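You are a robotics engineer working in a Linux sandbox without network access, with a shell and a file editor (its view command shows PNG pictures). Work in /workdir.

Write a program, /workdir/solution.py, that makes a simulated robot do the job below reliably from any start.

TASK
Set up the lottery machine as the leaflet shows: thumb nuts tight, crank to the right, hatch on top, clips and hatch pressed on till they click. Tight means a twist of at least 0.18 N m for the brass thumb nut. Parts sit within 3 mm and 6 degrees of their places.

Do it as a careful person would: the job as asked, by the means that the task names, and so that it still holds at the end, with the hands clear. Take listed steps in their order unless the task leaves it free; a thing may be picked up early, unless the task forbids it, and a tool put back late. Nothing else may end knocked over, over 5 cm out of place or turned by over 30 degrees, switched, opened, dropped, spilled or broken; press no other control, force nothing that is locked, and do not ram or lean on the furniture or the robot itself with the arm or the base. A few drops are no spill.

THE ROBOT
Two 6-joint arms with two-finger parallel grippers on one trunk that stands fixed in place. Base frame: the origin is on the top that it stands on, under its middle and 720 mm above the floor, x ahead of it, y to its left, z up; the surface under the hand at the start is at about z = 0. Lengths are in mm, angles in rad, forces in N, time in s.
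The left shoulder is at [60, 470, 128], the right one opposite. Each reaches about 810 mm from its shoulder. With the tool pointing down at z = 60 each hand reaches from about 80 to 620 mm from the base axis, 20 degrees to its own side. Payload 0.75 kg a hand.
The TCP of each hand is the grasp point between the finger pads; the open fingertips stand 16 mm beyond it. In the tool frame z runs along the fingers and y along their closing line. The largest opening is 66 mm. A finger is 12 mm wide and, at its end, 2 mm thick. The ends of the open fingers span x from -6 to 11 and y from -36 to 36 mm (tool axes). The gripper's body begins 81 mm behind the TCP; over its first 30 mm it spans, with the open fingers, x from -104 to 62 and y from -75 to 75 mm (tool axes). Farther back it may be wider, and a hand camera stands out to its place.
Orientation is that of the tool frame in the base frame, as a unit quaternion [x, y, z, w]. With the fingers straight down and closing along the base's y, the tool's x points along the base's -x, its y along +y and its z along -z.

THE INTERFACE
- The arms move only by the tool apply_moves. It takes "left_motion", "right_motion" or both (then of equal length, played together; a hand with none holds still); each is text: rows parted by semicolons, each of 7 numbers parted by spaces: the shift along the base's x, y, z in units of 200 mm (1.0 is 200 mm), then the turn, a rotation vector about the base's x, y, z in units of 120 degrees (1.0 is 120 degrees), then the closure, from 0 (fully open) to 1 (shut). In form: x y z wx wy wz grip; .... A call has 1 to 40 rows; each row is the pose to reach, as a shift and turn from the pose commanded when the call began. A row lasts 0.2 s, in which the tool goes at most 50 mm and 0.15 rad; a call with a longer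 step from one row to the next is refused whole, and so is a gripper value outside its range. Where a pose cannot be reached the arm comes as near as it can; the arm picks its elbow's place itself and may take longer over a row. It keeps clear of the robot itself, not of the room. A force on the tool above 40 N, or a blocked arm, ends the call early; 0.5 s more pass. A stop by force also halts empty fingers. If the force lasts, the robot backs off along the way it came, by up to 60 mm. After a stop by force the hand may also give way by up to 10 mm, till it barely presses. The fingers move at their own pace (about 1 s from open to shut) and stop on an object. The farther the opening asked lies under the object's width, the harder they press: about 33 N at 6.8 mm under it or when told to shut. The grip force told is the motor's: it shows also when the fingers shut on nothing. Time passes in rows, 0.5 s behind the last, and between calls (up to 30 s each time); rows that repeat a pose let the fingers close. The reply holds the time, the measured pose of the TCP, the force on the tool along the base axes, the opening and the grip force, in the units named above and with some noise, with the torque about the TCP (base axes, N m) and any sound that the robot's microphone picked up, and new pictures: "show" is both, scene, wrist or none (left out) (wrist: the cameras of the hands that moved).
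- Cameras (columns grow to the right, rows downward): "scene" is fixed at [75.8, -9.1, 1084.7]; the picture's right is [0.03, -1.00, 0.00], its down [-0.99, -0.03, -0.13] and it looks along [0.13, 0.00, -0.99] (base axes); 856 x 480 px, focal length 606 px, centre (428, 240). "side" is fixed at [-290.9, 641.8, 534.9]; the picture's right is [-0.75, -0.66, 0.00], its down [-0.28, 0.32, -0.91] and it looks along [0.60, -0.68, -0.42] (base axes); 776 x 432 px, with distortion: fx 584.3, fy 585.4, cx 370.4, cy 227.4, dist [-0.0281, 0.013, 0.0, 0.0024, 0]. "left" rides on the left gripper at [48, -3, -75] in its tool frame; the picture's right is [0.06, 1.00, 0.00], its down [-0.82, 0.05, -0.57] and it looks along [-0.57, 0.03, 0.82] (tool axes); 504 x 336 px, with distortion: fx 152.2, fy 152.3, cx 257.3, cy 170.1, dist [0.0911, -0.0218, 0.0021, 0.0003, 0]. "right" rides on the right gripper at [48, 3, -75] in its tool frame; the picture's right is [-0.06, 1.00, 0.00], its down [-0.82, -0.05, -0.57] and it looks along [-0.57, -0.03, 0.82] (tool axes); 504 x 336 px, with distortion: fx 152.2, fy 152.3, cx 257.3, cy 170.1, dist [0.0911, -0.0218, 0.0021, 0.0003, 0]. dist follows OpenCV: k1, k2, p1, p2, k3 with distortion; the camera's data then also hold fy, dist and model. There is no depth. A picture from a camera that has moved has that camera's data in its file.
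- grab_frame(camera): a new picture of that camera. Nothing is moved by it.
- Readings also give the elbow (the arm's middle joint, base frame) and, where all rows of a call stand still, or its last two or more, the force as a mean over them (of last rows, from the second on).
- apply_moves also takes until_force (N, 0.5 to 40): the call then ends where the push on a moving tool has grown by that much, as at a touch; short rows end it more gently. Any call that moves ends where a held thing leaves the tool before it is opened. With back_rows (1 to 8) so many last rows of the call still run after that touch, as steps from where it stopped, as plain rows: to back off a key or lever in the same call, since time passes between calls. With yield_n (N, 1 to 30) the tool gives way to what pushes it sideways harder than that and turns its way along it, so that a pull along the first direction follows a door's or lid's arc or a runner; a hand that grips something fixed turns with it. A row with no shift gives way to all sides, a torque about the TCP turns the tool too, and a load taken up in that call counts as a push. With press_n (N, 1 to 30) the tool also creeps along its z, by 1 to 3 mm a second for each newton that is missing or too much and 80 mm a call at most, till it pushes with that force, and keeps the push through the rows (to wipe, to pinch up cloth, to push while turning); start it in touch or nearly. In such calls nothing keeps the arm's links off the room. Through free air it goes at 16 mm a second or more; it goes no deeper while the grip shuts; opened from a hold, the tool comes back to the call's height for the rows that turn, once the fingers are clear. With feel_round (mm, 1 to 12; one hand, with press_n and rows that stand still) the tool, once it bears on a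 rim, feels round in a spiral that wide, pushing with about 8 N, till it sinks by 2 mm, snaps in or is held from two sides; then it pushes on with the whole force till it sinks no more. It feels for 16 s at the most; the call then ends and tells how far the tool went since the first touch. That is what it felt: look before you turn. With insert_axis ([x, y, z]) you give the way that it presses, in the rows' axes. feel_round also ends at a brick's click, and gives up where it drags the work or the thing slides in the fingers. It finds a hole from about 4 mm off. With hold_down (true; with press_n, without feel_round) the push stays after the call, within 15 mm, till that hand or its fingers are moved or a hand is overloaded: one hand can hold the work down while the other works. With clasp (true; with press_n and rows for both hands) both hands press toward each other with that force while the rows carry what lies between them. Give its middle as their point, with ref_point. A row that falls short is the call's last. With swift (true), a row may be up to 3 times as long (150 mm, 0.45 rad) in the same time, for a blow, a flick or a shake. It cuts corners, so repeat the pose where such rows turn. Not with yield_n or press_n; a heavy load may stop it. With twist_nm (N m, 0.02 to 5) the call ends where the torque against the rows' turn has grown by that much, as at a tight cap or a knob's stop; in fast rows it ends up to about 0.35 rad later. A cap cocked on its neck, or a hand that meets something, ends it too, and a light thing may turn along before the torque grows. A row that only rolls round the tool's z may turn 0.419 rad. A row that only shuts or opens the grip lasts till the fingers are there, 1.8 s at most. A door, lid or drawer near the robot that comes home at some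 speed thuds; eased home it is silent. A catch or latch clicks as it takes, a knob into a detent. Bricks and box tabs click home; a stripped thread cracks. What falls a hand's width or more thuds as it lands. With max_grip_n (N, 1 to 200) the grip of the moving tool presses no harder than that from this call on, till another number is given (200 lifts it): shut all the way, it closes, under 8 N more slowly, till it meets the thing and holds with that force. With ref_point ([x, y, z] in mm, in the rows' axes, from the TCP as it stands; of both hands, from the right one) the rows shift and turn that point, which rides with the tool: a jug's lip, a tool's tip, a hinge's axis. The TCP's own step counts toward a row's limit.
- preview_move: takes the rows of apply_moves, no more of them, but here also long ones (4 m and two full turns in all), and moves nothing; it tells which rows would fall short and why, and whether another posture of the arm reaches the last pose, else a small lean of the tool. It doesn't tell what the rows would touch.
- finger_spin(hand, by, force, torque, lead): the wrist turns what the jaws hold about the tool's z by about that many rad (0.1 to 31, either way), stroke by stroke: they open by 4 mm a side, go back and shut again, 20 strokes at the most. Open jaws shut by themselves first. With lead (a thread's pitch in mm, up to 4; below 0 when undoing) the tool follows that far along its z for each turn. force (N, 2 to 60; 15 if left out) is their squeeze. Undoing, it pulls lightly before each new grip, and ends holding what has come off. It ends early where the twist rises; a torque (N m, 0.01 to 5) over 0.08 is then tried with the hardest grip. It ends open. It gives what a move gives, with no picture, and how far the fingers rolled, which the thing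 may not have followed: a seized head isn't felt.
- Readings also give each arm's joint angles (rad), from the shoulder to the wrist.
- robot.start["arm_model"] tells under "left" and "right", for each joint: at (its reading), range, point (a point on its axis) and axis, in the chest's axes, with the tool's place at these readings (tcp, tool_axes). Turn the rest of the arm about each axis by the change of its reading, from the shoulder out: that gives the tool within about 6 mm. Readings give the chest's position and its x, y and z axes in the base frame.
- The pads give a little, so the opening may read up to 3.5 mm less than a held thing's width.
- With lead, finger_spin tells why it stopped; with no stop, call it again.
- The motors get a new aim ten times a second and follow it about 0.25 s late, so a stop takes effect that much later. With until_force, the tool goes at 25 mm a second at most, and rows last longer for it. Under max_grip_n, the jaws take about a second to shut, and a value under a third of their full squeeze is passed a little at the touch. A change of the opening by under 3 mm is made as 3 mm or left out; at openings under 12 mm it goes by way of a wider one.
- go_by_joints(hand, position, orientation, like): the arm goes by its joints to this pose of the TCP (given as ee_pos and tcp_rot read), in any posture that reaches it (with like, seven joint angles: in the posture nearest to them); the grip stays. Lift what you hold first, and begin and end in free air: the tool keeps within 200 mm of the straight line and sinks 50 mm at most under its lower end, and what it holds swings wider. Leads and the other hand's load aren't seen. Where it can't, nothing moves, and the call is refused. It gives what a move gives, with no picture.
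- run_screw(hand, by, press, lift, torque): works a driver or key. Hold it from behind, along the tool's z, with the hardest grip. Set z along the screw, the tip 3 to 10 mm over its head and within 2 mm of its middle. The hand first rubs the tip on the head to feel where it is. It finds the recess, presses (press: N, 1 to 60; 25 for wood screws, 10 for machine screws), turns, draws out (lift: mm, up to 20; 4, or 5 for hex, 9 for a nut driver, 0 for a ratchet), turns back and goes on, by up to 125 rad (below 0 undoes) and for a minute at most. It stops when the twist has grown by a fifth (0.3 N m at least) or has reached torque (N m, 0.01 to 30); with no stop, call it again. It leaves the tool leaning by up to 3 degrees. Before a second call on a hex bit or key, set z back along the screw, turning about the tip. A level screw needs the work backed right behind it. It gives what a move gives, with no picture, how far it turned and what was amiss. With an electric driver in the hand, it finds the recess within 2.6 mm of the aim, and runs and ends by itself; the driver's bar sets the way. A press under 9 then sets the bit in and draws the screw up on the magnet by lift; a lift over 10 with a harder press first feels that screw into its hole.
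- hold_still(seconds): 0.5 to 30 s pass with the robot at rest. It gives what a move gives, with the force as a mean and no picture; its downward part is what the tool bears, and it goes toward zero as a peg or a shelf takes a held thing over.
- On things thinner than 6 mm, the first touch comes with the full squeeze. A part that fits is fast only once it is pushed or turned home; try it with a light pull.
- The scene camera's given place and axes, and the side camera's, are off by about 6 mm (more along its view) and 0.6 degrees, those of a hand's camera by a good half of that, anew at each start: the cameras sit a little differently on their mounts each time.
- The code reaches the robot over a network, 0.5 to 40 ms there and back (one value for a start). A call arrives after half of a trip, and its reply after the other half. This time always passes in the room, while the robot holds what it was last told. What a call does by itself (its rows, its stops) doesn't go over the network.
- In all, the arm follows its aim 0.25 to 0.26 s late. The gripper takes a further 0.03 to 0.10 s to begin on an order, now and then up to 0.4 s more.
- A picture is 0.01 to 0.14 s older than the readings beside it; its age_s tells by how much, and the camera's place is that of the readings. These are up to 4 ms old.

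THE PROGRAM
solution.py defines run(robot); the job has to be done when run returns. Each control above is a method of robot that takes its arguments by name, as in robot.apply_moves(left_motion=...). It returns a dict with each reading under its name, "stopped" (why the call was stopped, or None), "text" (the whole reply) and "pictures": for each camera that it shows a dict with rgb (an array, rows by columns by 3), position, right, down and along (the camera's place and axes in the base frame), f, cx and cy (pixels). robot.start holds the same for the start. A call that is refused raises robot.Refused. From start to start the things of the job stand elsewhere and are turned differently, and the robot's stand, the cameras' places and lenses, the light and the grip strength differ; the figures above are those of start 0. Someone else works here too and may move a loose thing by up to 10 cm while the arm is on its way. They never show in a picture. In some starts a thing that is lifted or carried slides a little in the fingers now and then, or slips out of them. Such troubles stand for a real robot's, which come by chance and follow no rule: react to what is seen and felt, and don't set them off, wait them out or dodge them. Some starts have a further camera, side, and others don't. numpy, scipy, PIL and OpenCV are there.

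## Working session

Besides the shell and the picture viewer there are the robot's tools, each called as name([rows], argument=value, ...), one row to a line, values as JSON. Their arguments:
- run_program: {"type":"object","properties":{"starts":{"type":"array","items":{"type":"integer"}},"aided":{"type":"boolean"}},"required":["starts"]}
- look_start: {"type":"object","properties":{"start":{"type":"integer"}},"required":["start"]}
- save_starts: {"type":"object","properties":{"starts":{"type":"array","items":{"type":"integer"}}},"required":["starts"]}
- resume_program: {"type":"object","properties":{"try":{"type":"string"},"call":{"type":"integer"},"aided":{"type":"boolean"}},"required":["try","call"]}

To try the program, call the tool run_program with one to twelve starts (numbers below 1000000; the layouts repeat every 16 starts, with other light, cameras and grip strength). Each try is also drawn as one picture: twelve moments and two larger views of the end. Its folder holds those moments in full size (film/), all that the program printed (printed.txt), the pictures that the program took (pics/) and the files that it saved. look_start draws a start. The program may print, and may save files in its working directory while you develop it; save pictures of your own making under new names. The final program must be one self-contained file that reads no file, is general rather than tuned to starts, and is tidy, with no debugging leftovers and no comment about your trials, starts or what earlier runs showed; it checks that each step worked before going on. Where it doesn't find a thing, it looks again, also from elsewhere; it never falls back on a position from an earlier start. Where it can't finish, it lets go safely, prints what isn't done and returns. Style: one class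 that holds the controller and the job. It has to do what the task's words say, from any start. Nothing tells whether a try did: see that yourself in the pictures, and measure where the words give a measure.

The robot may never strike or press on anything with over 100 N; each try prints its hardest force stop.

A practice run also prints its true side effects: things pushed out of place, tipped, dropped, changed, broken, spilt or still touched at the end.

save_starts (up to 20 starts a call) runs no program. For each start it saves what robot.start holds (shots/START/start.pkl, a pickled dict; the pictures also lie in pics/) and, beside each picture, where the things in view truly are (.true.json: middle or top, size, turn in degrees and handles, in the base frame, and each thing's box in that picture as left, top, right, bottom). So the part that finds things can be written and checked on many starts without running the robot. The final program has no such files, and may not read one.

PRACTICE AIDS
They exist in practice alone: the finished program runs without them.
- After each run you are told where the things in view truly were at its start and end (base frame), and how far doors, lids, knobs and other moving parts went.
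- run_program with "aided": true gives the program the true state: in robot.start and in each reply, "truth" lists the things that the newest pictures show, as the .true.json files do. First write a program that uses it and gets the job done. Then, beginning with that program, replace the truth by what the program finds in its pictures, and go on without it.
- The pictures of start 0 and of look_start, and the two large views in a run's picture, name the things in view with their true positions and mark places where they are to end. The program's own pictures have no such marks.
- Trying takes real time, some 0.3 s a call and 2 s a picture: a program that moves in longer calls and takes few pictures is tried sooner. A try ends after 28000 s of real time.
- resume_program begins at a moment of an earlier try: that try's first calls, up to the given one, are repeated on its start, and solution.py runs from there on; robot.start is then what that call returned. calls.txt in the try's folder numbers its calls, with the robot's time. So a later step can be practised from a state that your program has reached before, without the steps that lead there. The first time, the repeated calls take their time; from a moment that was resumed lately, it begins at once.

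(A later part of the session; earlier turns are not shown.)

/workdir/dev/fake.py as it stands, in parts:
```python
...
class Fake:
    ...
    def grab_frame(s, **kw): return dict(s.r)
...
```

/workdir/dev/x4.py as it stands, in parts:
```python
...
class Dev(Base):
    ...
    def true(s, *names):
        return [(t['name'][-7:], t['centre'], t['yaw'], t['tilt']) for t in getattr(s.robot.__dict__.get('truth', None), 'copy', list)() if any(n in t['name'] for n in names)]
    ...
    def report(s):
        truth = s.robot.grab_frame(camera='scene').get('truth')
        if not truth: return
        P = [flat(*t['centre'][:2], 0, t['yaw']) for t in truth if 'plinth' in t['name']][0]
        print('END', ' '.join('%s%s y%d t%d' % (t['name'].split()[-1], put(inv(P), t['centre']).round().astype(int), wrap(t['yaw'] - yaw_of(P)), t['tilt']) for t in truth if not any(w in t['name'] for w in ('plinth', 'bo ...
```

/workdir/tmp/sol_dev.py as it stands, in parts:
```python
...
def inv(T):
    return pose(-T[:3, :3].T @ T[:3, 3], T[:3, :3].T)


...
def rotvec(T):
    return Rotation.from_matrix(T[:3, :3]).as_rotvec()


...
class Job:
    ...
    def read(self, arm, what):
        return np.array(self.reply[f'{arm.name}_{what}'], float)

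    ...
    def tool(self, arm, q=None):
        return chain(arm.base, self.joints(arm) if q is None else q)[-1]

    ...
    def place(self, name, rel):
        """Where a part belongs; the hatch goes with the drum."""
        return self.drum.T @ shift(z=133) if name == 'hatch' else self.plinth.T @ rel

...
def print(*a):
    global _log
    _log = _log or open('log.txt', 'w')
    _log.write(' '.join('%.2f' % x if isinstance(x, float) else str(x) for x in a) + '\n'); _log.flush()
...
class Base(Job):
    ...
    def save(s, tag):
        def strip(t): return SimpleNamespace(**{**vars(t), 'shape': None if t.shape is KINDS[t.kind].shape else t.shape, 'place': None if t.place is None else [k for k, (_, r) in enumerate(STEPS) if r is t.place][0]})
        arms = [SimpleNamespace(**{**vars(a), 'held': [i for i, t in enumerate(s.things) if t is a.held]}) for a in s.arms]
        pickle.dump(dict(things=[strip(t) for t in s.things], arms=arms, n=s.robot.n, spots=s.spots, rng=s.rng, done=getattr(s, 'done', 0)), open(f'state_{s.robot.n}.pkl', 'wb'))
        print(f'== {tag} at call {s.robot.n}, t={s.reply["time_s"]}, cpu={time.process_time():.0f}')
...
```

View /workdir/runs/047_start123/film.png

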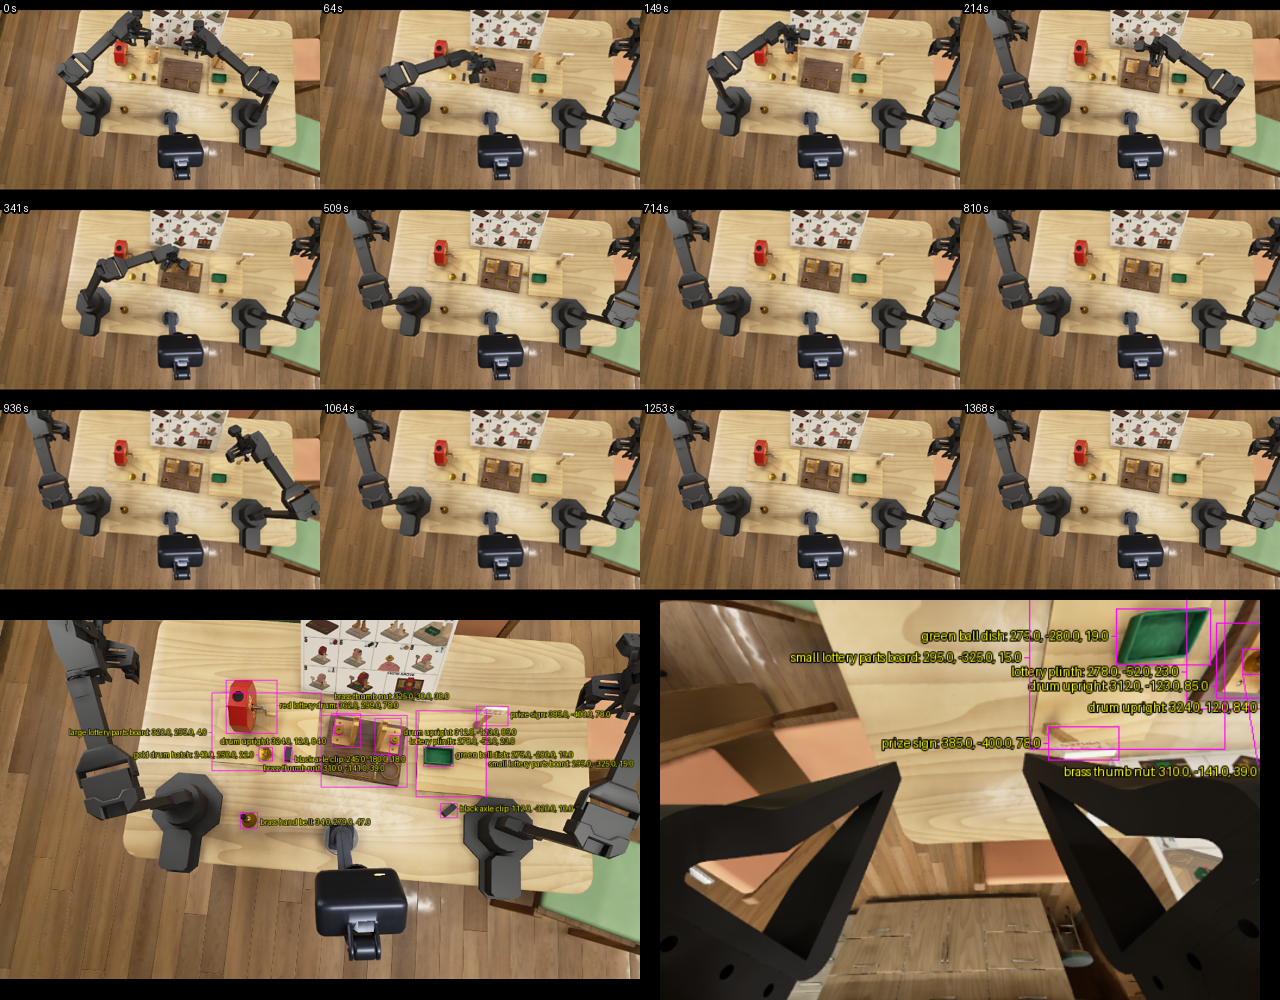

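```bash
cd /workdir; cat dev/mont.py | head -30; sed -n '236,325p' runs/047_start123/calls.txt | tr '\n' ';' | cut -c1-2500; python3 - <<'E'
from PIL import Image, ImageDraw
import glob
d='/workdir/runs/047_start123/pics/'
n=['245_right','247_right','254_right','264_right','270_right','274_right','276_right','281_right','290_right','292_right','301_right','305_right']
W=Image.new('RGB',(504*3,336*4))
for k,f in enumerate(n):
    im=Image.open(d+f+'.png').convert('RGB').rotate(180); ImageDraw.Draw(im).text((3,3),f,fill=(255,255,0)); W.paste(im,(504*(k%3),336*(k//3)))
W.save('/workdir/tmp/m.png')
E
```

```text
import sys, glob
from PIL import Image, ImageDraw
def mont(files, out, cols=3, scale=1.0, rot=True, crop=None):
    ims=[]
    for f in files:
        im=Image.open(f).convert('RGB')
        if crop: im=im.crop(crop)
        if rot and ('left' in f.split('/')[-1] or 'right' in f.split('/')[-1]): im=im.rotate(180)
        im=im.resize((int(im.width*scale),int(im.height*scale)),Image.BICUBIC)
        ImageDraw.Draw(im).text((3,3),f.split('/')[-1],fill=(0,255,255))
        ims.append(im)
    w=max(i.width for i in ims); h=max(i.height for i in ims)
    W=Image.new('RGB',(w*cols,h*((len(ims)+cols-1)//cols)))
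    for k,i in enumerate(ims): W.paste(i,((k%cols)*w,(k//cols)*h))
    W.save(out)
if __name__=='__main__':
    mont(sys.argv[4:],sys.argv[1],int(sys.argv[2]),float(sys.argv[3]))
236 547.2 s apply_moves;237 548.0 s apply_moves;238 549.2 s apply_moves;239 549.9 s apply_moves;240 551.7 s apply_moves;241 553.3 s apply_moves;242 554.2 s apply_moves;243 555.0 s apply_moves;244 555.7 s apply_moves;245 556.8 s apply_moves;246 557.5 s apply_moves;247 558.5 s apply_moves;248 565.3 s apply_moves;249 566.5 s apply_moves;250 566.5 s grab_frame;251 575.0 s apply_moves;252 575.8 s apply_moves;253 576.5 s apply_moves;254 579.2 s apply_moves;255 579.9 s apply_moves;256 580.9 s apply_moves;257 581.7 s apply_moves;258 582.6 s apply_moves;259 589.8 s apply_moves;260 590.9 s apply_moves;261 591.0 s grab_frame;262 599.1 s apply_moves;263 599.8 s apply_moves;264 600.6 s apply_moves;265 603.2 s apply_moves;266 604.4 s apply_moves;267 605.5 s apply_moves;268 606.2 s apply_moves;269 607.2 s apply_moves;270 608.0 s apply_moves;271 608.9 s apply_moves;272 616.8 s apply_moves;273 618.0 s apply_moves;274 618.0 s grab_frame;275 626.0 s apply_moves;276 626.8 s apply_moves;277 627.5 s apply_moves;278 628.5 s apply_moves;279 629.3 s apply_moves;280 630.2 s apply_moves;281 635.6 s apply_moves;282 636.7 s apply_moves;283 636.8 s grab_frame;284 644.3 s apply_moves;285 645.0 s apply_moves;286 652.1 s apply_moves;287 657.7 s apply_moves;288 658.5 s apply_moves;289 665.1 s apply_moves;290 670.5 s apply_moves;291 671.2 s apply_moves;292 678.1 s apply_moves;293 682.0 s apply_moves;294 682.8 s apply_moves;295 688.6 s apply_moves;296 692.6 s apply_moves;297 693.3 s apply_moves;298 698.6 s apply_moves;299 704.8 s apply_moves;300 705.6 s apply_moves;301 713.8 s apply_moves;302 720.0 s apply_moves;303 720.7 s apply_moves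;304 729.2 s apply_moves;305 735.6 s apply_moves;306 736.4 s apply_moves;307 743.4 s apply_moves;308 749.6 s apply_moves;309 750.3 s apply_moves;310 757.5 s apply_moves;311 757.5 s grab_frame;312 762.3 s apply_moves;313 763.0 s apply_moves;314 763.8 s apply_moves;315 764.5 s apply_moves;316 764.6 s grab_frame;317 771.8 s apply_moves;318 772.5 s apply_moves;319 778.0 s apply_moves;320 778.7 s apply_moves;321 785.9 s apply_moves;322 791.3 s apply_moves;323 792.0 s apply_moves;324 798.5 s apply_moves;325 802.4 s apply_moves;
```

View /workdir/tmp/m.png

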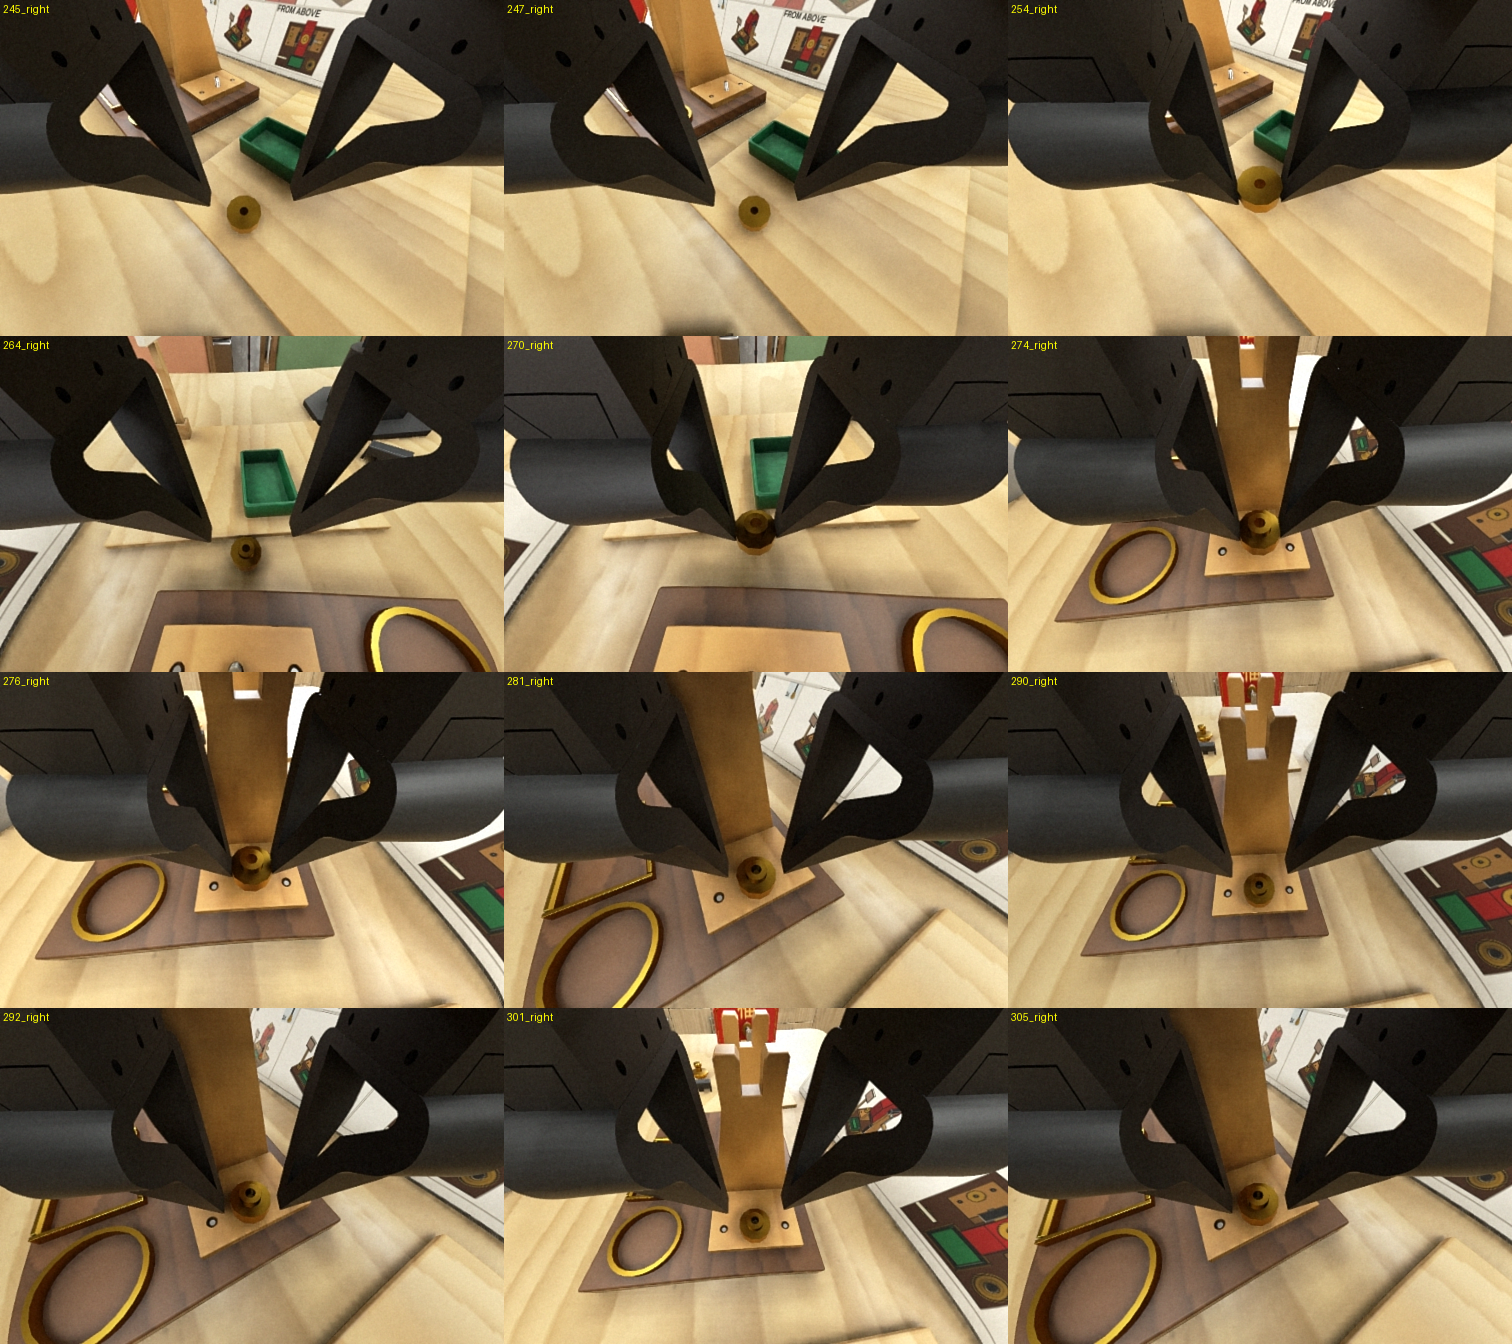

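```bash
cd /workdir; ls runs/047_start127/pics | grep png | sed 's/.png//' | tr '\n' ' '; python3 dev/mont.py tmp/m.png 6 .5 $(ls runs/047_start127/pics/*.png | awk -F/ '{n=substr($NF,1,3)+0; if (n>=470 && $NF !~ /scene/) print}' | head -48)
```

```text
000_left 000_right 000_scene 000_side 004_scene 007_left 009_left 012_left 015_left 018_left 020_left 023_left 027_scene 030_right 032_right 035_right 038_right 041_right 044_right 046_right 050_scene 051_scene 054_right 062_right 065_right 071_right 079_right 080_scene 084_right 089_right 092_right 097_right 110_right 111_scene 113_right 116_right 121_right 125_right 129_right 136_right 155_right 175_right 188_right 200_right 212_right 223_right 236_right 273_scene 277_right 282_right 284_right 288_right 297_right 315_right 328_right 339_right 351_right 362_right 372_right 383_right 395_scene 398_right 403_right 405_right 410_right 415_right 416_scene 421_left 426_left 428_left 444_right 449_right 453_right 457_right 465_right 471_right 475_right 477_right 482_right 490_right 491_scene 493_right 500_right 503_right 506_right 520_scene 526_right 531_right 533_right 535_right 549_right 556_scene 557_scene 559_right 565_scene 567_left 569_scene 571_right 577_right 580_right 585_right 588_right 591_right 594_right 600_right 605_right 615_scene 616_scene 618_right 621_right 625_right 630_right 636_right 638_right 641_right 650_scene 651_right 658_right 672_scene 722_right 727_right 733_scene 734_scene 739_scene 740_right 744_right 755_scene 758_right 763_right 766_right 769_right 776_right 783_right 789_right 794_right 799_right 812_scene 813_scene 815_right 820_right 825_right 830_right 845_right 848_right 850_right 855_right 863_right 864_scene 866_right 871_right 873_right 878_right 890_right 892_right 898_right 907_right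 908_scene 910_right 916_right 919_right 924_right 929_right 940_right 941_scene 944_right 946_right 951_right 954_right 957_right 962_right 966_right 
```

View /workdir/tmp/m.png

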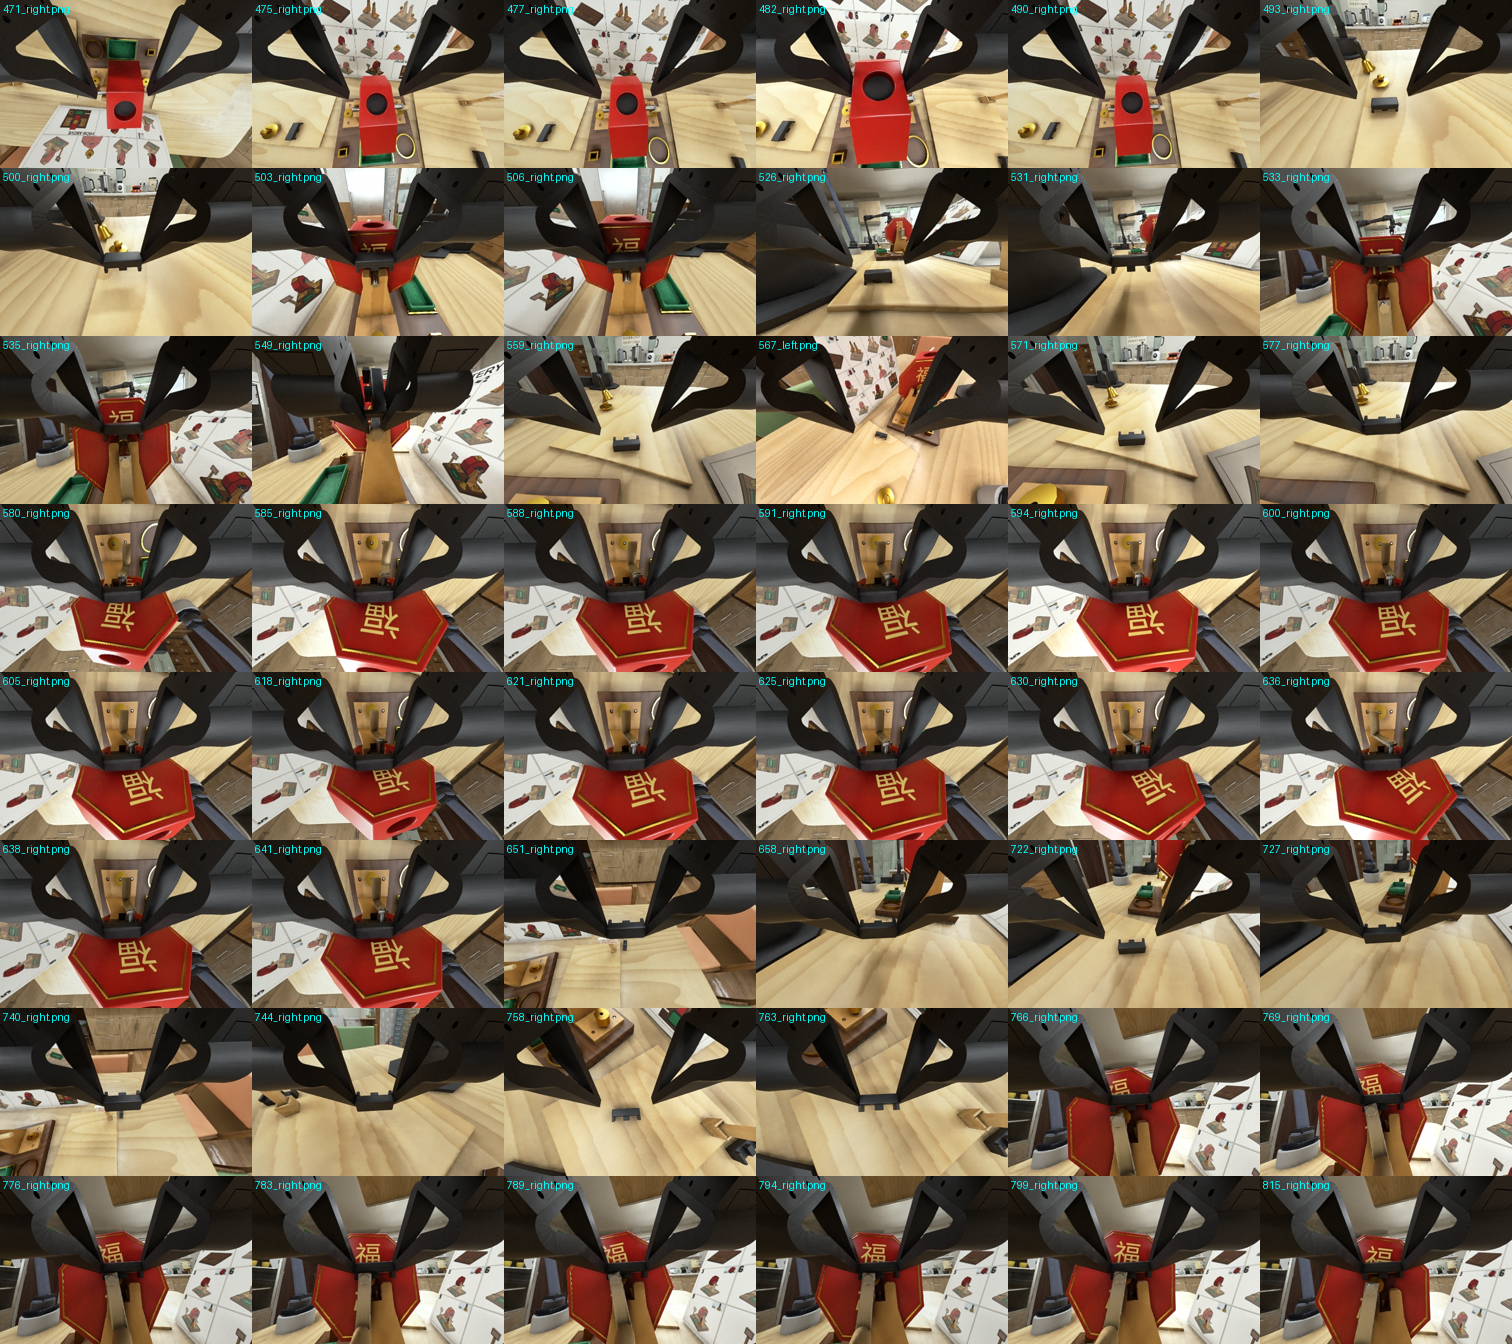

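```bash
cd /workdir; P=runs/047_start127/pics; python3 dev/mont.py tmp/m0.png 3 1 $P/{500,503,506,531,533,535}_right.png; python3 - <<'E'
from PIL import Image, ImageDraw
P='/workdir/runs/047_start127/pics/'
W=Image.new('RGB',(1512,672+2*420)); W.paste(Image.open('/workdir/tmp/m0.png'),(0,0))
for k,n in enumerate((491,520,556,908)):
    im=Image.open(P+'%d_scene.png'%n).convert('RGB').resize((749,420)); ImageDraw.Draw(im).text((3,3),str(n),fill=(255,255,0)); W.paste(im,(756*(k%2),672+420*(k//2)))
W.save('/workdir/tmp/m.png')
E
sed -n '470,545p' runs/047_start127/calls.txt | tr '\n' ';' | sed 's/apply_moves//g'
```

```text
470 991.7 s ;471 993.5 s ;472 995.6 s ;473 995.6 s grab_frame;474 998.0 s preview_move;475 998.0 s preview_move;476 998.0 s preview_move;477 1006.9 s ;478 1013.0 s ;479 1013.7 s ;480 1015.6 s ;481 1017.5 s ;482 1019.2 s ;483 1020.9 s ;484 1021.6 s ;485 1029.4 s ;486 1030.1 s ;487 1031.3 s ;488 1032.0 s ;489 1033.8 s ;490 1034.9 s ;491 1036.0 s ;492 1036.9 s ;493 1037.8 s ;494 1038.8 s ;495 1039.7 s ;496 1040.6 s ;497 1041.5 s ;498 1042.5 s ;499 1043.7 s ;500 1044.9 s ;501 1047.6 s ;502 1048.3 s ;503 1049.1 s ;504 1049.8 s ;505 1050.5 s ;506 1055.7 s ;507 1057.1 s ;508 1057.1 s grab_frame;509 1059.0 s grab_frame;510 1068.7 s ;511 1069.5 s ;512 1073.6 s ;513 1074.3 s ;514 1075.1 s ;515 1082.3 s ;516 1083.0 s ;517 1083.0 s grab_frame;518 1090.2 s ;519 1091.0 s ;520 1099.5 s ;521 1099.6 s grab_frame;522 1109.2 s ;523 1109.9 s ;524 1111.7 s ;525 1113.6 s ;526 1115.0 s ;527 1116.4 s ;528 1118.2 s ;529 1118.9 s ;530 1126.3 s ;531 1129.2 s ;532 1130.0 s ;533 1131.6 s ;534 1132.7 s ;535 1133.8 s ;536 1135.0 s ;537 1135.7 s ;538 1137.5 s ;539 1138.8 s ;540 1139.6 s ;541 1141.0 s ;542 1142.1 s ;543 1142.8 s ;544 1144.9 s ;545 1146.2 s ;
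```

View /workdir/tmp/m.png

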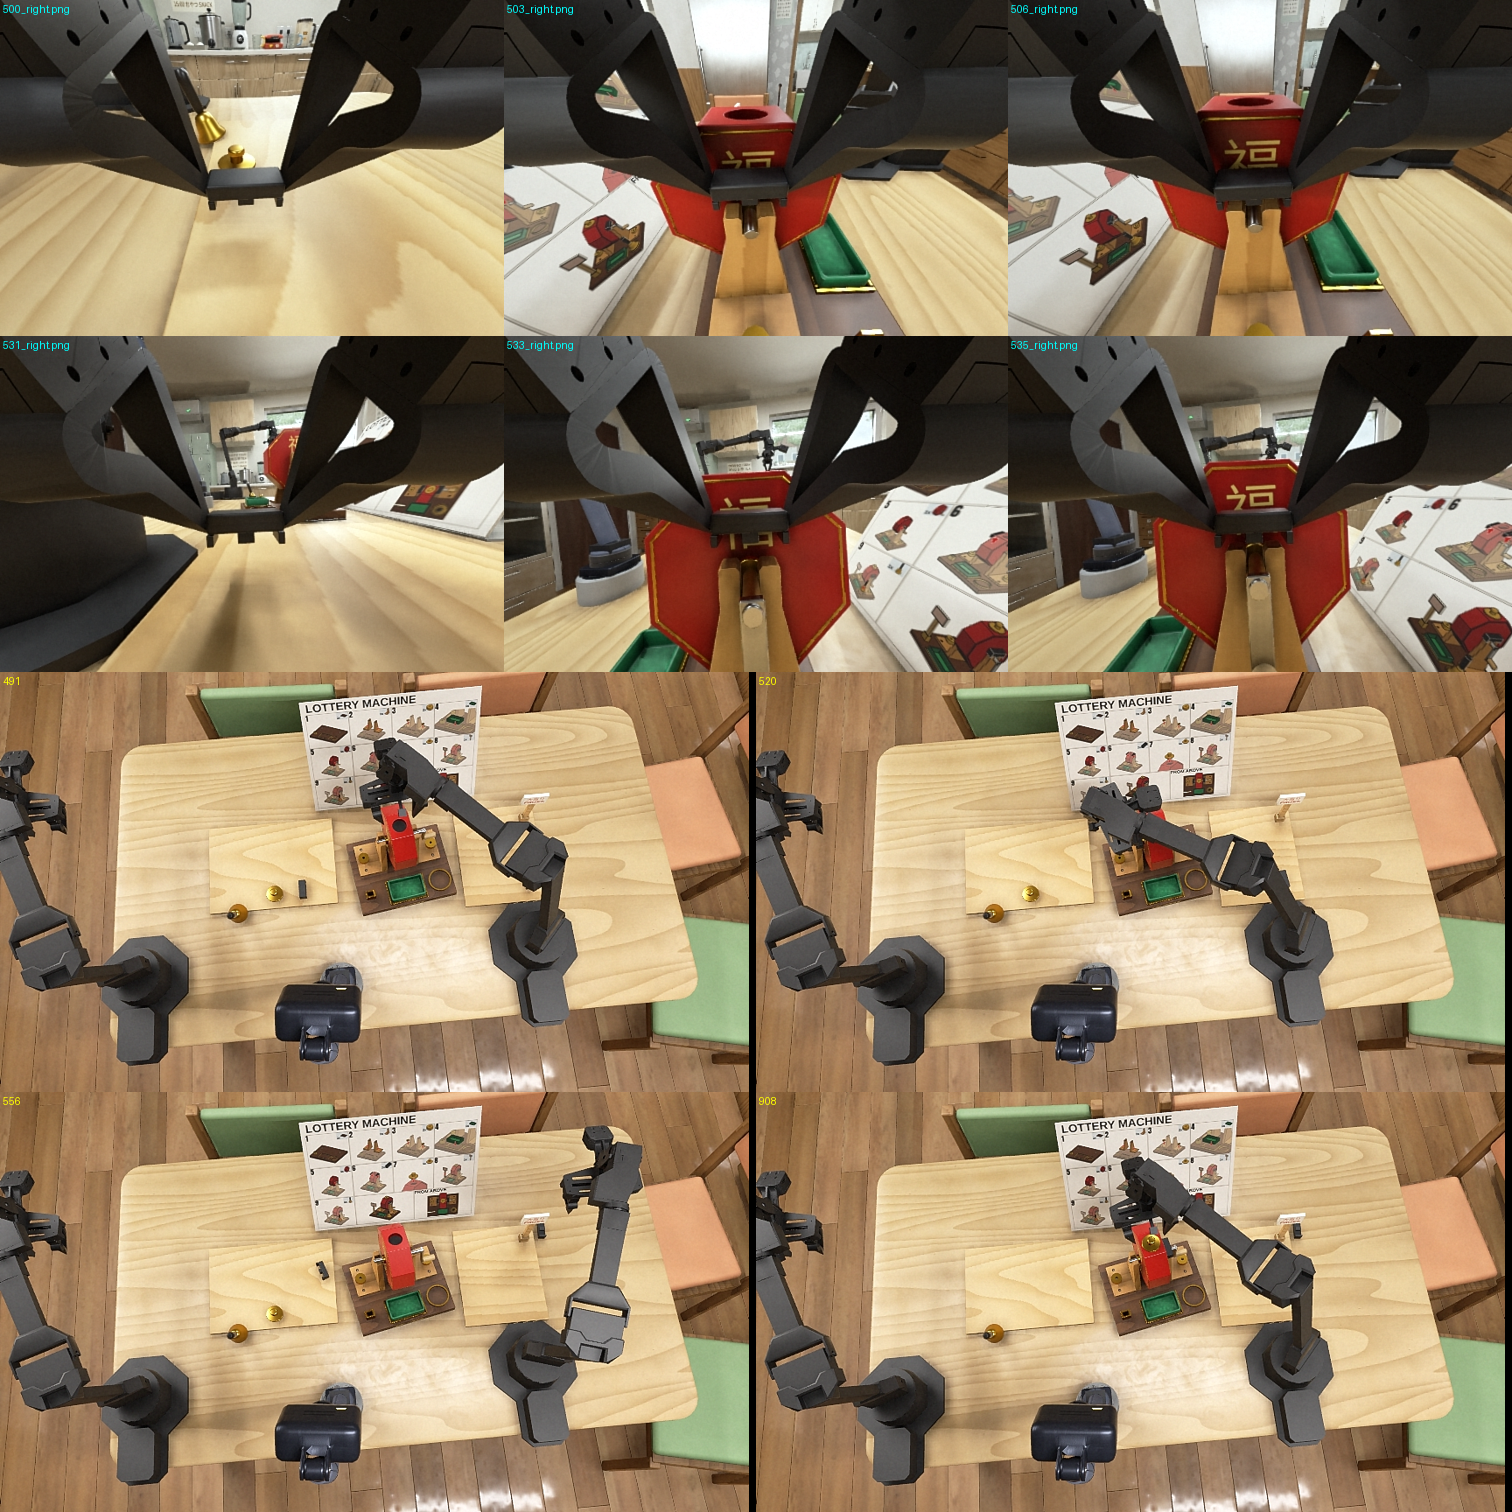

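```bash
cd /workdir; cat > dev/w4.py <<'E'
class W(Dev):
    def play(s, arm, rows, **o):
        r = super().play(arm, rows, **o)
        if arm.held and arm.held.kind == 'clip' and s.__dict__.get('seat') is not None:
            T = inv(s.seat) @ s.tool(arm) @ arm.hold
            print('      at', s.robot.n, (T[:3, 3]).round(1), np.degrees(rotvec(T @ inv(s.way))).round(1), 'F', s.seat[:3, :3].T @ s.read(arm, 'contact_force'), 'w', s.read(arm, 'grip_width'), s.read(arm, 'finger_force'))
        return r
    def lower(s, arm, rel, way, aside):
        s.seat, s.way = s.place(arm.held.kind, rel), way
        return super().lower(arm, rel, way, aside)
    def press_home(s, *a):
        r = super().press_home(*a); s.seat = None; s.robot.grab_frame(camera='scene'); print('   after', s.true('clip', 'red', 'plinth'))
        if not r: raise SystemExit
        return r
def run(robot):
    s = W(robot); s.last = 10
    try: s.run()
    except SystemExit: pass
    s.report()
E
./mk dev/x4.py dev/w4.py
```

```text
(no output)
```

run_program(starts=[127], aided=true)

```text
start 127: the program ran to its end; ended at 1057 s after 537 calls; force stops 0; side effects: none; picture: runs/048_start127/film.png
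truly, at the start (base frame, mm): lottery plinth middle [278.0, -169.0, 23.0], turned -82.0 degrees; drum upright middle [380.0, 38.0, 71.0], turned 90.0 degrees; drum upright middle [380.0, -378.0, 71.0], turned -90.0 degrees; red lottery drum middle [362.0, 199.0, 78.0], turned -90.0 degrees; green ball dish middle [280.0, -406.0, 19.0], turned 169.0 degrees; prize sign middle [385.0, -500.0, 78.0], turned -90.0 degrees; brass hand bell middle [187.0, 244.0, 52.0], turned 10.0 degrees; brass thumb nut middle [233.0, 36.0, 17.0], turned -33.0 degrees; black axle clip middle [245.0, 80.0, 18.0], turned -90.0 degrees; brass thumb nut middle [184.0, -356.0, 17.0], turned -168.0 degrees; black axle clip middle [218.0, -482.0, 18.0], turned 95.0 degrees; gold drum hatch middle [240.0, 150.0, 22.0], turned -90.0 degrees; large lottery parts board middle [320.0, 155.0, 4.0], turned -90.0 degrees; lottery machine leaflet middle [558.0, -173.0, 133.0], turned -89.0 degrees; small lottery parts board middle [295.0, -425.0, 15.0], turned -90.0 degrees
truly, at the end (base frame, mm): lottery plinth middle [277.0, -169.0, 23.0], turned -82.0 degrees; drum upright middle [307.0, -96.0, 84.0], turned 97.0 degrees; drum upright middle [326.0, -230.0, 84.0], turned -82.0 degrees; red lottery drum middle [320.0, -184.0, 134.0], turned -81.0 degrees; green ball dish middle [220.0, -177.0, 33.0], turned 98.0 degrees; prize sign middle [385.0, -500.0, 78.0], turned -90.0 degrees; brass hand bell middle [187.0, 244.0, 52.0], turned 10.0 degrees; brass thumb nut middle [305.0, -78.0, 38.0], turned 154.0 degrees; black axle clip middle [310.0, -124.0, 150.0], turned 98.0 degrees; brass thumb nut middle [329.0, -248.0, 38.0], turned -119.0 degrees; black axle clip middle [323.0, -202.0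, 150.0], turned 98.0 degrees; gold drum hatch middle [240.0, 150.0, 22.0], turned -90.0 degrees; lottery machine leaflet middle [558.0, -173.0, 133.0], turned -89.0 degrees; small lottery parts board middle [295.0, -425.0, 15.0], turned -90.0 degrees; large lottery parts board middle [320.0, 155.0, 4.0], turned -90.0 degrees
```

```bash
cd /workdir; grep -v '   see\|   spot' runs/048_start127/log.txt | cut -c1-260 | awk '/== drum done/{n++} n>=2' | head -90; echo; grep -h 'plan clip\|pressed' runs/04[0-3]*/log.txt runs/03[6-9]*/log.txt | cut -c1-170
```

```text
== drum done at call 478, t=961.7, cpu=76
  plan clip [242.  73.   8.   0.  -0.  91.] right lean 20 cost 1.3 final 0.5s
      at 486 [-251.6  -34.5  -27.1] [ -0.2  -0.1 171.9] F [-0.01 -0.71 -2.2 ] w 44.2 28.6
      at 487 [-251.6  -34.5  -27. ] [ -0.2  -0.1 171.9] F [ 0.54  0.22 -2.6 ] w 44.2 29.1
      at 488 [-97.   -6.1 106.1] [-2.6  9.1 15.2] F [ 2.72 -1.42  1.7 ] w 44.2 28.9
      at 489 [-40.9   0.6  94.9] [-0.1 -0.1  0.1] F [-7.05  6.22  1.5 ] w 44.2 28.9
      at 490 [-40.9   0.6  94.9] [-0.1 -0.1  0.1] F [-8.04  5.05  1.4 ] w 44.2 28.8
      at 491 [-40.   -0.9  87.5] [0.1 0.1 0.5] F [ 1.8  -0.78 -1.4 ] w 44.2 29.1
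      at 492 [-40.8  -0.6  87.2] [0.1 0.1 0.5] F [-3.73  2.79  1.  ] w 44.2 28.6
      at 493 [-40.7  -0.6  87.2] [0.1 0.1 0.5] F [-3.09  2.99  0.8 ] w 44.2 28.5
      at 494 [-41.6  -0.7  86.9] [-0.   0.1  0.5] F [-1.22 -0.02  0.2 ] w 44.2 28.9
      at 495 [-0.9 -0.3  0. ] [ 0.2  0.1 -0.1] F [-0.4   0.67 -0.1 ] w 44.2 28.7
   down 495 [-0.9 -0.3  0. ] F [-0.6 -0.5 -0.1] w 44.2
      at 496 [-0.6 -0.3 -0.1] [-0.1  0.2 -0.2] F [ 8.06 -6.67  6.97] w 44.2 28.5
   down 496 [-0.6 -0.3 -0.1] F [5.3 9.  7. ] w 44.2
      at 497 [-0.4 -0.2 -0.3] [ 0.  -0.  -0.1] F [ 1.48 -1.66 10.8 ] w 44.2 28.9
      at 498 [-0.4 -0.3 -0.4] [-0.1 -0.2 -0. ] F [-1.6   0.55 15.2 ] w 44.2 28.4
      at 499 [-0.4 -0.1 -0.4] [ 0.  -0.4 -0.3] F [ 0.02 -0.82 19.3 ] w 44.2 28.6
   call 500 ['heard: snap']
      at 500 [-0.7  0.3 -1.1] [ 0.4 -0.5 -0.3] F [-4.11  3.08 21.01] w 44.2 28.3
      at 501 [-0.8  0.2 -1.1] [ 0.3 -0.2 -0.2] F [-11.82   8.49  -7.26] w 44.2 28.6
  pressed True Fz [11, 15, 19, 21, -7]
   down 501 [-0.8  0.2 -1.1] F [ -6.5 -13.   -7.3] w 44.2
   after [(' plinth', [277.0, -169.0, 23.0], -82.0, 0), ('ry drum', [320.0, -184.0, 134.0], -80.0, 0), ('le clip', [310.0, -123.0, 150.0], 98.0, 2), ('le clip', [218.0, -482.0, 18.0], 95.0, 0)]
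== clip done at call 504, t=1004.2, cpu=79
   call 506 ["right hand would fall short: row 3 (row 3: the arm would meet the robot's body; short by 14.0 mm and 0.0 rad; no clear posture reaches the last pose from here; it does with the tool turned by [-0.192, 0.14, 0.105] rad about the base axes)"]
   call 507 ["right hand would fall short: row 3 (row 3: the arm would meet the robot's body; short by 8.0 mm and 0.0 rad; no clear posture reaches the last pose from here; it does with the tool turned by [-0.192, 0.122, 0.122] rad about the base axes)"]
  plan clip [ 218. -488.    8.    0.    0.   95.] right lean 50 cost 3.7 final 0.8s
      at 527 [-0.1  0.4  0.4] [0.2 0.1 0.2] F [ 0.99 -0.85 -0.6 ] w 44.2 28.9
   down 527 [-0.1  0.4  0.4] F [-0.7 -1.1 -0.6] w 44.2
      at 528 [-1.9  0.4  0.1] [0.1 0.5 0.1] F [-1.09  0.86  1.2 ] w 44.2 29.1
   down 528 [-1.9  0.4  0.1] F [0.7 1.2 1.2] w 44.2
      at 529 [-1.4  0.2 -0.3] [ 0.2 -0.  -0. ] F [-3.46  2.61  8.31] w 44.2 29.1
      at 530 [-1.4  0.3 -0.3] [ 0.6 -0.2  0.1] F [-3.27  2.47 13.11] w 44.2 29.1
      at 531 [-1.3  0.1 -0.3] [ 0.5 -0.3  0.2] F [-5.29  5.28 17.11] w 44.2 28.9
   call 532 ['heard: snap']
      at 532 [-1.9  0.2 -0.9] [ 0.7 -0.4  0.3] F [-7.1   2.51 17.81] w 44.2 28.7
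      at 533 [-1.9  0.1 -0.9] [ 0.5 -0.2  0.3] F [-6.24 -1.21 -3.6 ] w 44.2 28.8
  pressed True Fz [8, 13, 17, 18, -4]
   down 533 [-1.9  0.1 -0.9] F [-2.1  6.  -3.6] w 44.2
   after [(' plinth', [277.0, -169.0, 23.0], -82.0, 0), ('ry drum', [320.0, -184.0, 134.0], -81.0, 5), ('le clip', [310.0, -124.0, 150.0], 98.0, 0), ('le clip', [322.0, -203.0, 150.0], 98.0, 1)]
== clip done at call 536, t=1056.5, cpu=83
END upright[-68  40  84] y179 t0 upright[67 40 84] y0 t0 drum[ 21  40 134] y1 t5 dish[  0 -58  33] y-180 t0 sign[343  61  78] y-8 t0 bell[-422  -32   52] y92 t18 nut[-86  40  38] y-124 t0 clip[-40  39 150] y-180 t0 nut[85 40 38] y-37 t0 clip[ 39  41 150] y-180

  plan clip [254. 176.   8.   0.  -0.  90.] left lean 20 cost 1.4 final 0.6s
  pressed True Fz [6, 8, 15, 17, -3]
  plan clip [ 209. -390.    8.   -0.    0.   89.] right lean 30 cost 1.5 final 0.7s
  pressed True Fz [9, 11, 13, 19, 1]
  pressed True Fz [10, 10, 12, -7]
  plan clip [243. 185.   8.   0.  -0.  90.] left lean 20 cost 1.0 final 0.7s
  plan clip [243. 184.   0.  -0.   0.  90.] left lean 20 cost 1.0 final 0.7s
  pressed True Fz [5, 12, 14, 16, -2]
  plan clip [ 221. -370.    8.   -0.    0.   43.] right lean 20 cost 0.9 final 0.7s
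  pressed True Fz [8, 9, 12, 2]
  pressed True Fz [8, 10, 13, -4]
  plan clip [227.  65.  -0.   0.  -0.  90.] left lean 40 cost 3.3 final 0.5s
  pressed True Fz [2, 9, 15, 21, -6]
  plan clip [ 210. -509.   -0.    0.    0.   78.] right lean 0 cost 0.0 STOPOVER [ 259. -411.    9.   -0.   -0. -100.] 1.5s
  plan clip [ 259. -411.    8.    0.   -0. -100.] right lean 20 cost 1.0 final 0.7s
  pressed True Fz [5, 8, 16, 17, 21, -2]
  pressed True Fz [6, 12, 16, -3]
  plan clip [243. 300.   8.   0.  -0.  94.] left lean 20 cost 0.9 final 0.6s
  pressed True Fz [9, 15, 17, 17, 19, -4]
  plan clip [ 126. -190.    0.   -0.    0.  104.] right lean 20 cost 1.2 final 0.7s
  pressed True Fz [4, 10, 14, 19, -1]
  pressed True Fz [4, 12, 11, 20, 24, -2]
  plan clip [252. 187.   8.   0.  -0.  90.] left lean 20 cost 1.0 final 0.7s
  pressed True Fz [4, 9, 13, 21, -6]
  plan clip [ 202. -377.    8.   -0.   -0.   89.] right lean 30 cost 1.5 final 0.7s
  plan clip [ 301. -372.    8.   -0.   -0.   86.] right lean 20 cost 1.0 final 0.7s
  pressed True Fz [7, 10, 15, 16, 0]
  pressed True Fz [5, 7, 18, 18, 0]
  plan clip [245. 237.   0.   0.   0.  90.] left lean 20 cost 0.9 final 0.6s
  pressed True Fz [8, 10, 16, 20, 0]
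  plan clip [ 203. -332.    0.    0.   -0.   91.] right lean 20 cost 1.0 final 0.8s
  pressed True Fz [2, 9, 11, 18, -6]
  pressed True Fz [9, 13, 16, -6]
  plan clip [ 182. -390.   -0.    0.    0.   86.] right lean 30 cost 1.9 final 0.4s
  plan clip [ 179. -387.    0.   -0.    0.  -90.] right lean 30 cost 1.9 final 0.4s
  plan clip [ 177. -383.    0.    0.   -0.  -82.] right lean 40 cost 5.4 STOPOVER [ 351. -263.    7.   -0.   -0.   60.] 1.1s
  plan clip [ 177. -383.    0.    0.   -0.  -82.] right lean 40 cost 5.4 STOPOVER [ 351. -263.    7.   -0.   -0.   60.] 1.3s
  plan clip [ 351. -264.    6.    0.    0.   60.] right lean 20 cost 1.2 final 0.3s
  pressed True Fz [11, 12, 16, 21, -6]
  plan clip [229. 178.   8.  -0.   0.  90.] right lean 40 cost 2.1 final 0.6s
  pressed True Fz [8, 11, 14, 20, -8]
  pressed True Fz [8, 10, 17, 1]
  plan clip [242. 171.  -0.  -0.  -0.  90.] left lean 20 cost 1.0 final 0.7s
  plan clip [409. 115.   6. -14.  -1. 135.] left lean 10 cost 0.1 STOPOVER [376. 110.   8.  -0.   0. -40.] 0.9s
  plan clip [376. 110.   5.  -0.  -0. -40.] left lean 20 cost 3.5 final 0.6s
  plan clip [378. 110.   7. -11.   9. 140.] left lean 10 cost 0.1 STOPOVER [376. 110.   8.  -0.   0. -40.] 1.0s
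  plan clip [376. 109.   4.   0.  -0. -40.] left lean 20 cost 3.5 final 0.6s
  plan clip [378. 109.   7. -13.  -0. 141.] left lean 10 cost 0.1 STOPOVER [376. 110.   8.  -0.   0. -60.] 1.0s
  plan clip [375. 110.   4.   0.   0. -60.] left lean 20 cost 3.5 final 0.6s
  plan clip [374. 108.   7. -10.   9. 120.] left lean 10 cost 0.1 STOPOVER [376. 110.   8.  -0.   0. -40.] 1.2s
  plan clip [376. 109.   3.  -0.  -0. -40.] left lean 20 cost 3.5 final 0.7s
  plan clip [378. 109.   7. -11.   2. 140.] left lean 10 cost 0.1 STOPOVER [377. 108.   9.  -0.  -0. -20.] 1.1s
  plan clip [377. 110.   5.   0.   0. -20.] left lean 40 cost 2.1 final 0.7s
  plan clip [247. 173.   0.  -0.   0.  90.] left lean 20 cost 1.3 final 0.7s
  pressed True Fz [5, 12, 17, 21, -8]
  plan clip [ 195. -392.    8.   -0.    0.   90.] right lean 30 cost 1.4 final 0.6s
  pressed True Fz [8, 12, 15, 19, 2]
  pressed True Fz [4, 10, 11, 17, 17, -4]
  plan clip [218. 193.   8.   0.  -0.  92.] left lean 20 cost 1.2 final 0.8s
  pressed True Fz [7, 14, 18, -6]
  plan clip [ 195. -380.    0.   -0.    0.   90.] right lean 30 cost 1.4 final 0.6s
  pressed True Fz [8, 6, 10, 16, 21, 1]
  pressed True Fz [15, 8, 16, 18, -4]
  plan clip [254. 185.   8.  -0.   0.  90.] left lean 20 cost 1.1 final 0.7s
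  pressed True Fz [10, 8, 17, 16, -4]
  plan clip [ 120. -314.    8.   -0.    0.   43.] right lean 20 cost 0.9 final 0.7s
  pressed True Fz [12, 14, 13, -3]
  pressed True Fz [7, 13, 17, -8]
  plan clip [240. 196.   8.   1. -11.  90.] left lean 20 cost 1.2 final 0.7s
  pressed True Fz [5, 10, 15, 18, 18, -6]
  plan clip [ 194. -372.    8.   -0.   -0.   90.] right lean 30 cost 1.4 final 0.7s
  pressed True Fz [9, 11, 14, 16, -4]
  pressed True Fz [4, 10, 12, 19, -8]
  plan clip [255. 184.   0.   0.  -0.  91.] left lean 20 cost 1.4 final 0.7s
  pressed True Fz [9, 14, 18, 14, 5]
  plan clip [ 207. -381.    0.   -0.    0.   90.] right lean 40 cost 2.2 final 0.8s
  pressed True Fz [6, 12, 14, 17, 1]
  pressed True Fz [6, 10, 16, 22, -9]
  plan clip [242. 185.   8.   0.  -0.  91.] left lean 20 cost 1.3 final 0.8s
  pressed True Fz [7, 15, 18, 14, 20, -7]
  plan clip [ 210. -386.    8.   -0.   -0.   90.] right lean 30 cost 1.4 final 0.6s
  pressed True Fz [7, 9, 15, 20, -1]
  pressed True Fz [4, 8, 18, -6]
  plan clip [239. 181.   8.   0.  -0.  91.] left lean 20 cost 1.2 final 0.7s
  pressed True Fz [6, 15, 14, 14, -2]
  plan clip [ 200. -386.    8.   -0.    0.   91.] right lean 30 cost 1.6 final 0.7s
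  pressed True Fz [7, 11, 12, 16, -2]
  pressed True Fz [5, 12, 12, 14, -5]
  plan clip [242. 285.  -0.  -0.   0.  89.] left lean 20 cost 0.9 final 0.7s
  pressed True Fz [6, 10, 12, 14, -4]
  plan clip [ 114. -201.    0.    0.    0.  106.] right lean 20 cost 1.0 final 0.7s
  pressed True Fz [3, 8, 15, 18, 17, 0]
  pressed True Fz [5, 9, 13, -1]
  plan clip [254. 168.   8.   0.  -0.  90.] left lean 20 cost 1.1 final 0.8s
  pressed True Fz [5, 14, 12, 8]
  plan clip [ 210. -399.    8.    0.   -0.   91.] right lean 30 cost 1.3 final 0.6s
  pressed True Fz [7, 10, 14, 18, 18, -1]
  pressed True Fz [4, 12, 11, -6]
  plan clip [241. 218.  -0.   0.  -0.  91.] left lean 20 cost 0.9 final 0.8s
  pressed True Fz [2, 13, 13, 20, 19, 0]
  plan clip [ 198. -348.   -0.   -0.   -0.   94.] right lean 20 cost 1.1 final 0.8s
  pressed True Fz [8, 12, 12, 15, 22, -3]
  pressed True Fz [1, 10, 14, 15, -5]
  plan clip [238. 180.   7.   2. -12.  89.] left lean 20 cost 1.0 final 0.6s
  pressed True Fz [7, 14, 13, 21, 0]
  plan clip [ 108. -315.    0.   -0.    0.   44.] right lean 20 cost 1.2 final 0.9s
  pressed True Fz [4, 9, 11, 15, 21, -5]
  pressed True Fz [4, 14, 16, 22, -6]
  plan clip [234. 162.   0.   0. -13.  89.] left lean 20 cost 0.9 final 0.8s
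  pressed True Fz [6, 8, 18, 21, 21, -8]
  plan clip [ 190. -400.   -0.   -0.    0.   90.] right lean 30 cost 1.5 final 0.8s
  pressed True Fz [7, 10, 12, 18, 0]
  pressed True Fz [8, 7, 20, 1]
  plan clip [243. 180.   0.  -0.   0.  90.] left lean 20 cost 1.0 final 0.7s
  pressed True Fz [5, 14, 12, 15, -3]
  plan clip [ 196. -389.    8.    0.   -0.   90.] right lean 30 cost 1.4 final 0.7s
  pressed True Fz [4, 10, 15, 16, -2]
  pressed True Fz [6, 14, 14, -9]
  plan clip [ 202. -379.    0.    0.   -0.   90.] right lean 30 cost 1.6 final 0.4s
  pressed True Fz [12, 16, 18, -7]
  plan clip [249. 185.   0.   0.  -0.  93.] right lean 40 cost 2.7 final 0.7s
  plan clip [390.  65.   0.  -0.   0. 114.] right lean 40 cost 2.7 final 0.6s
  plan clip [398.  57.   9. -50. -79. -50.] left lean 0 cost 0.3 STOPOVER [255. 194.  18.  31. -86.  31.] 4.7s
  plan clip [255. 193.  15.  31. -86.  32.] right lean 40 cost 2.7 final 0.6s
  pressed True Fz [8, 13, 17, 22, -4]
  pressed True Fz [6, 11, 15, -2]
```

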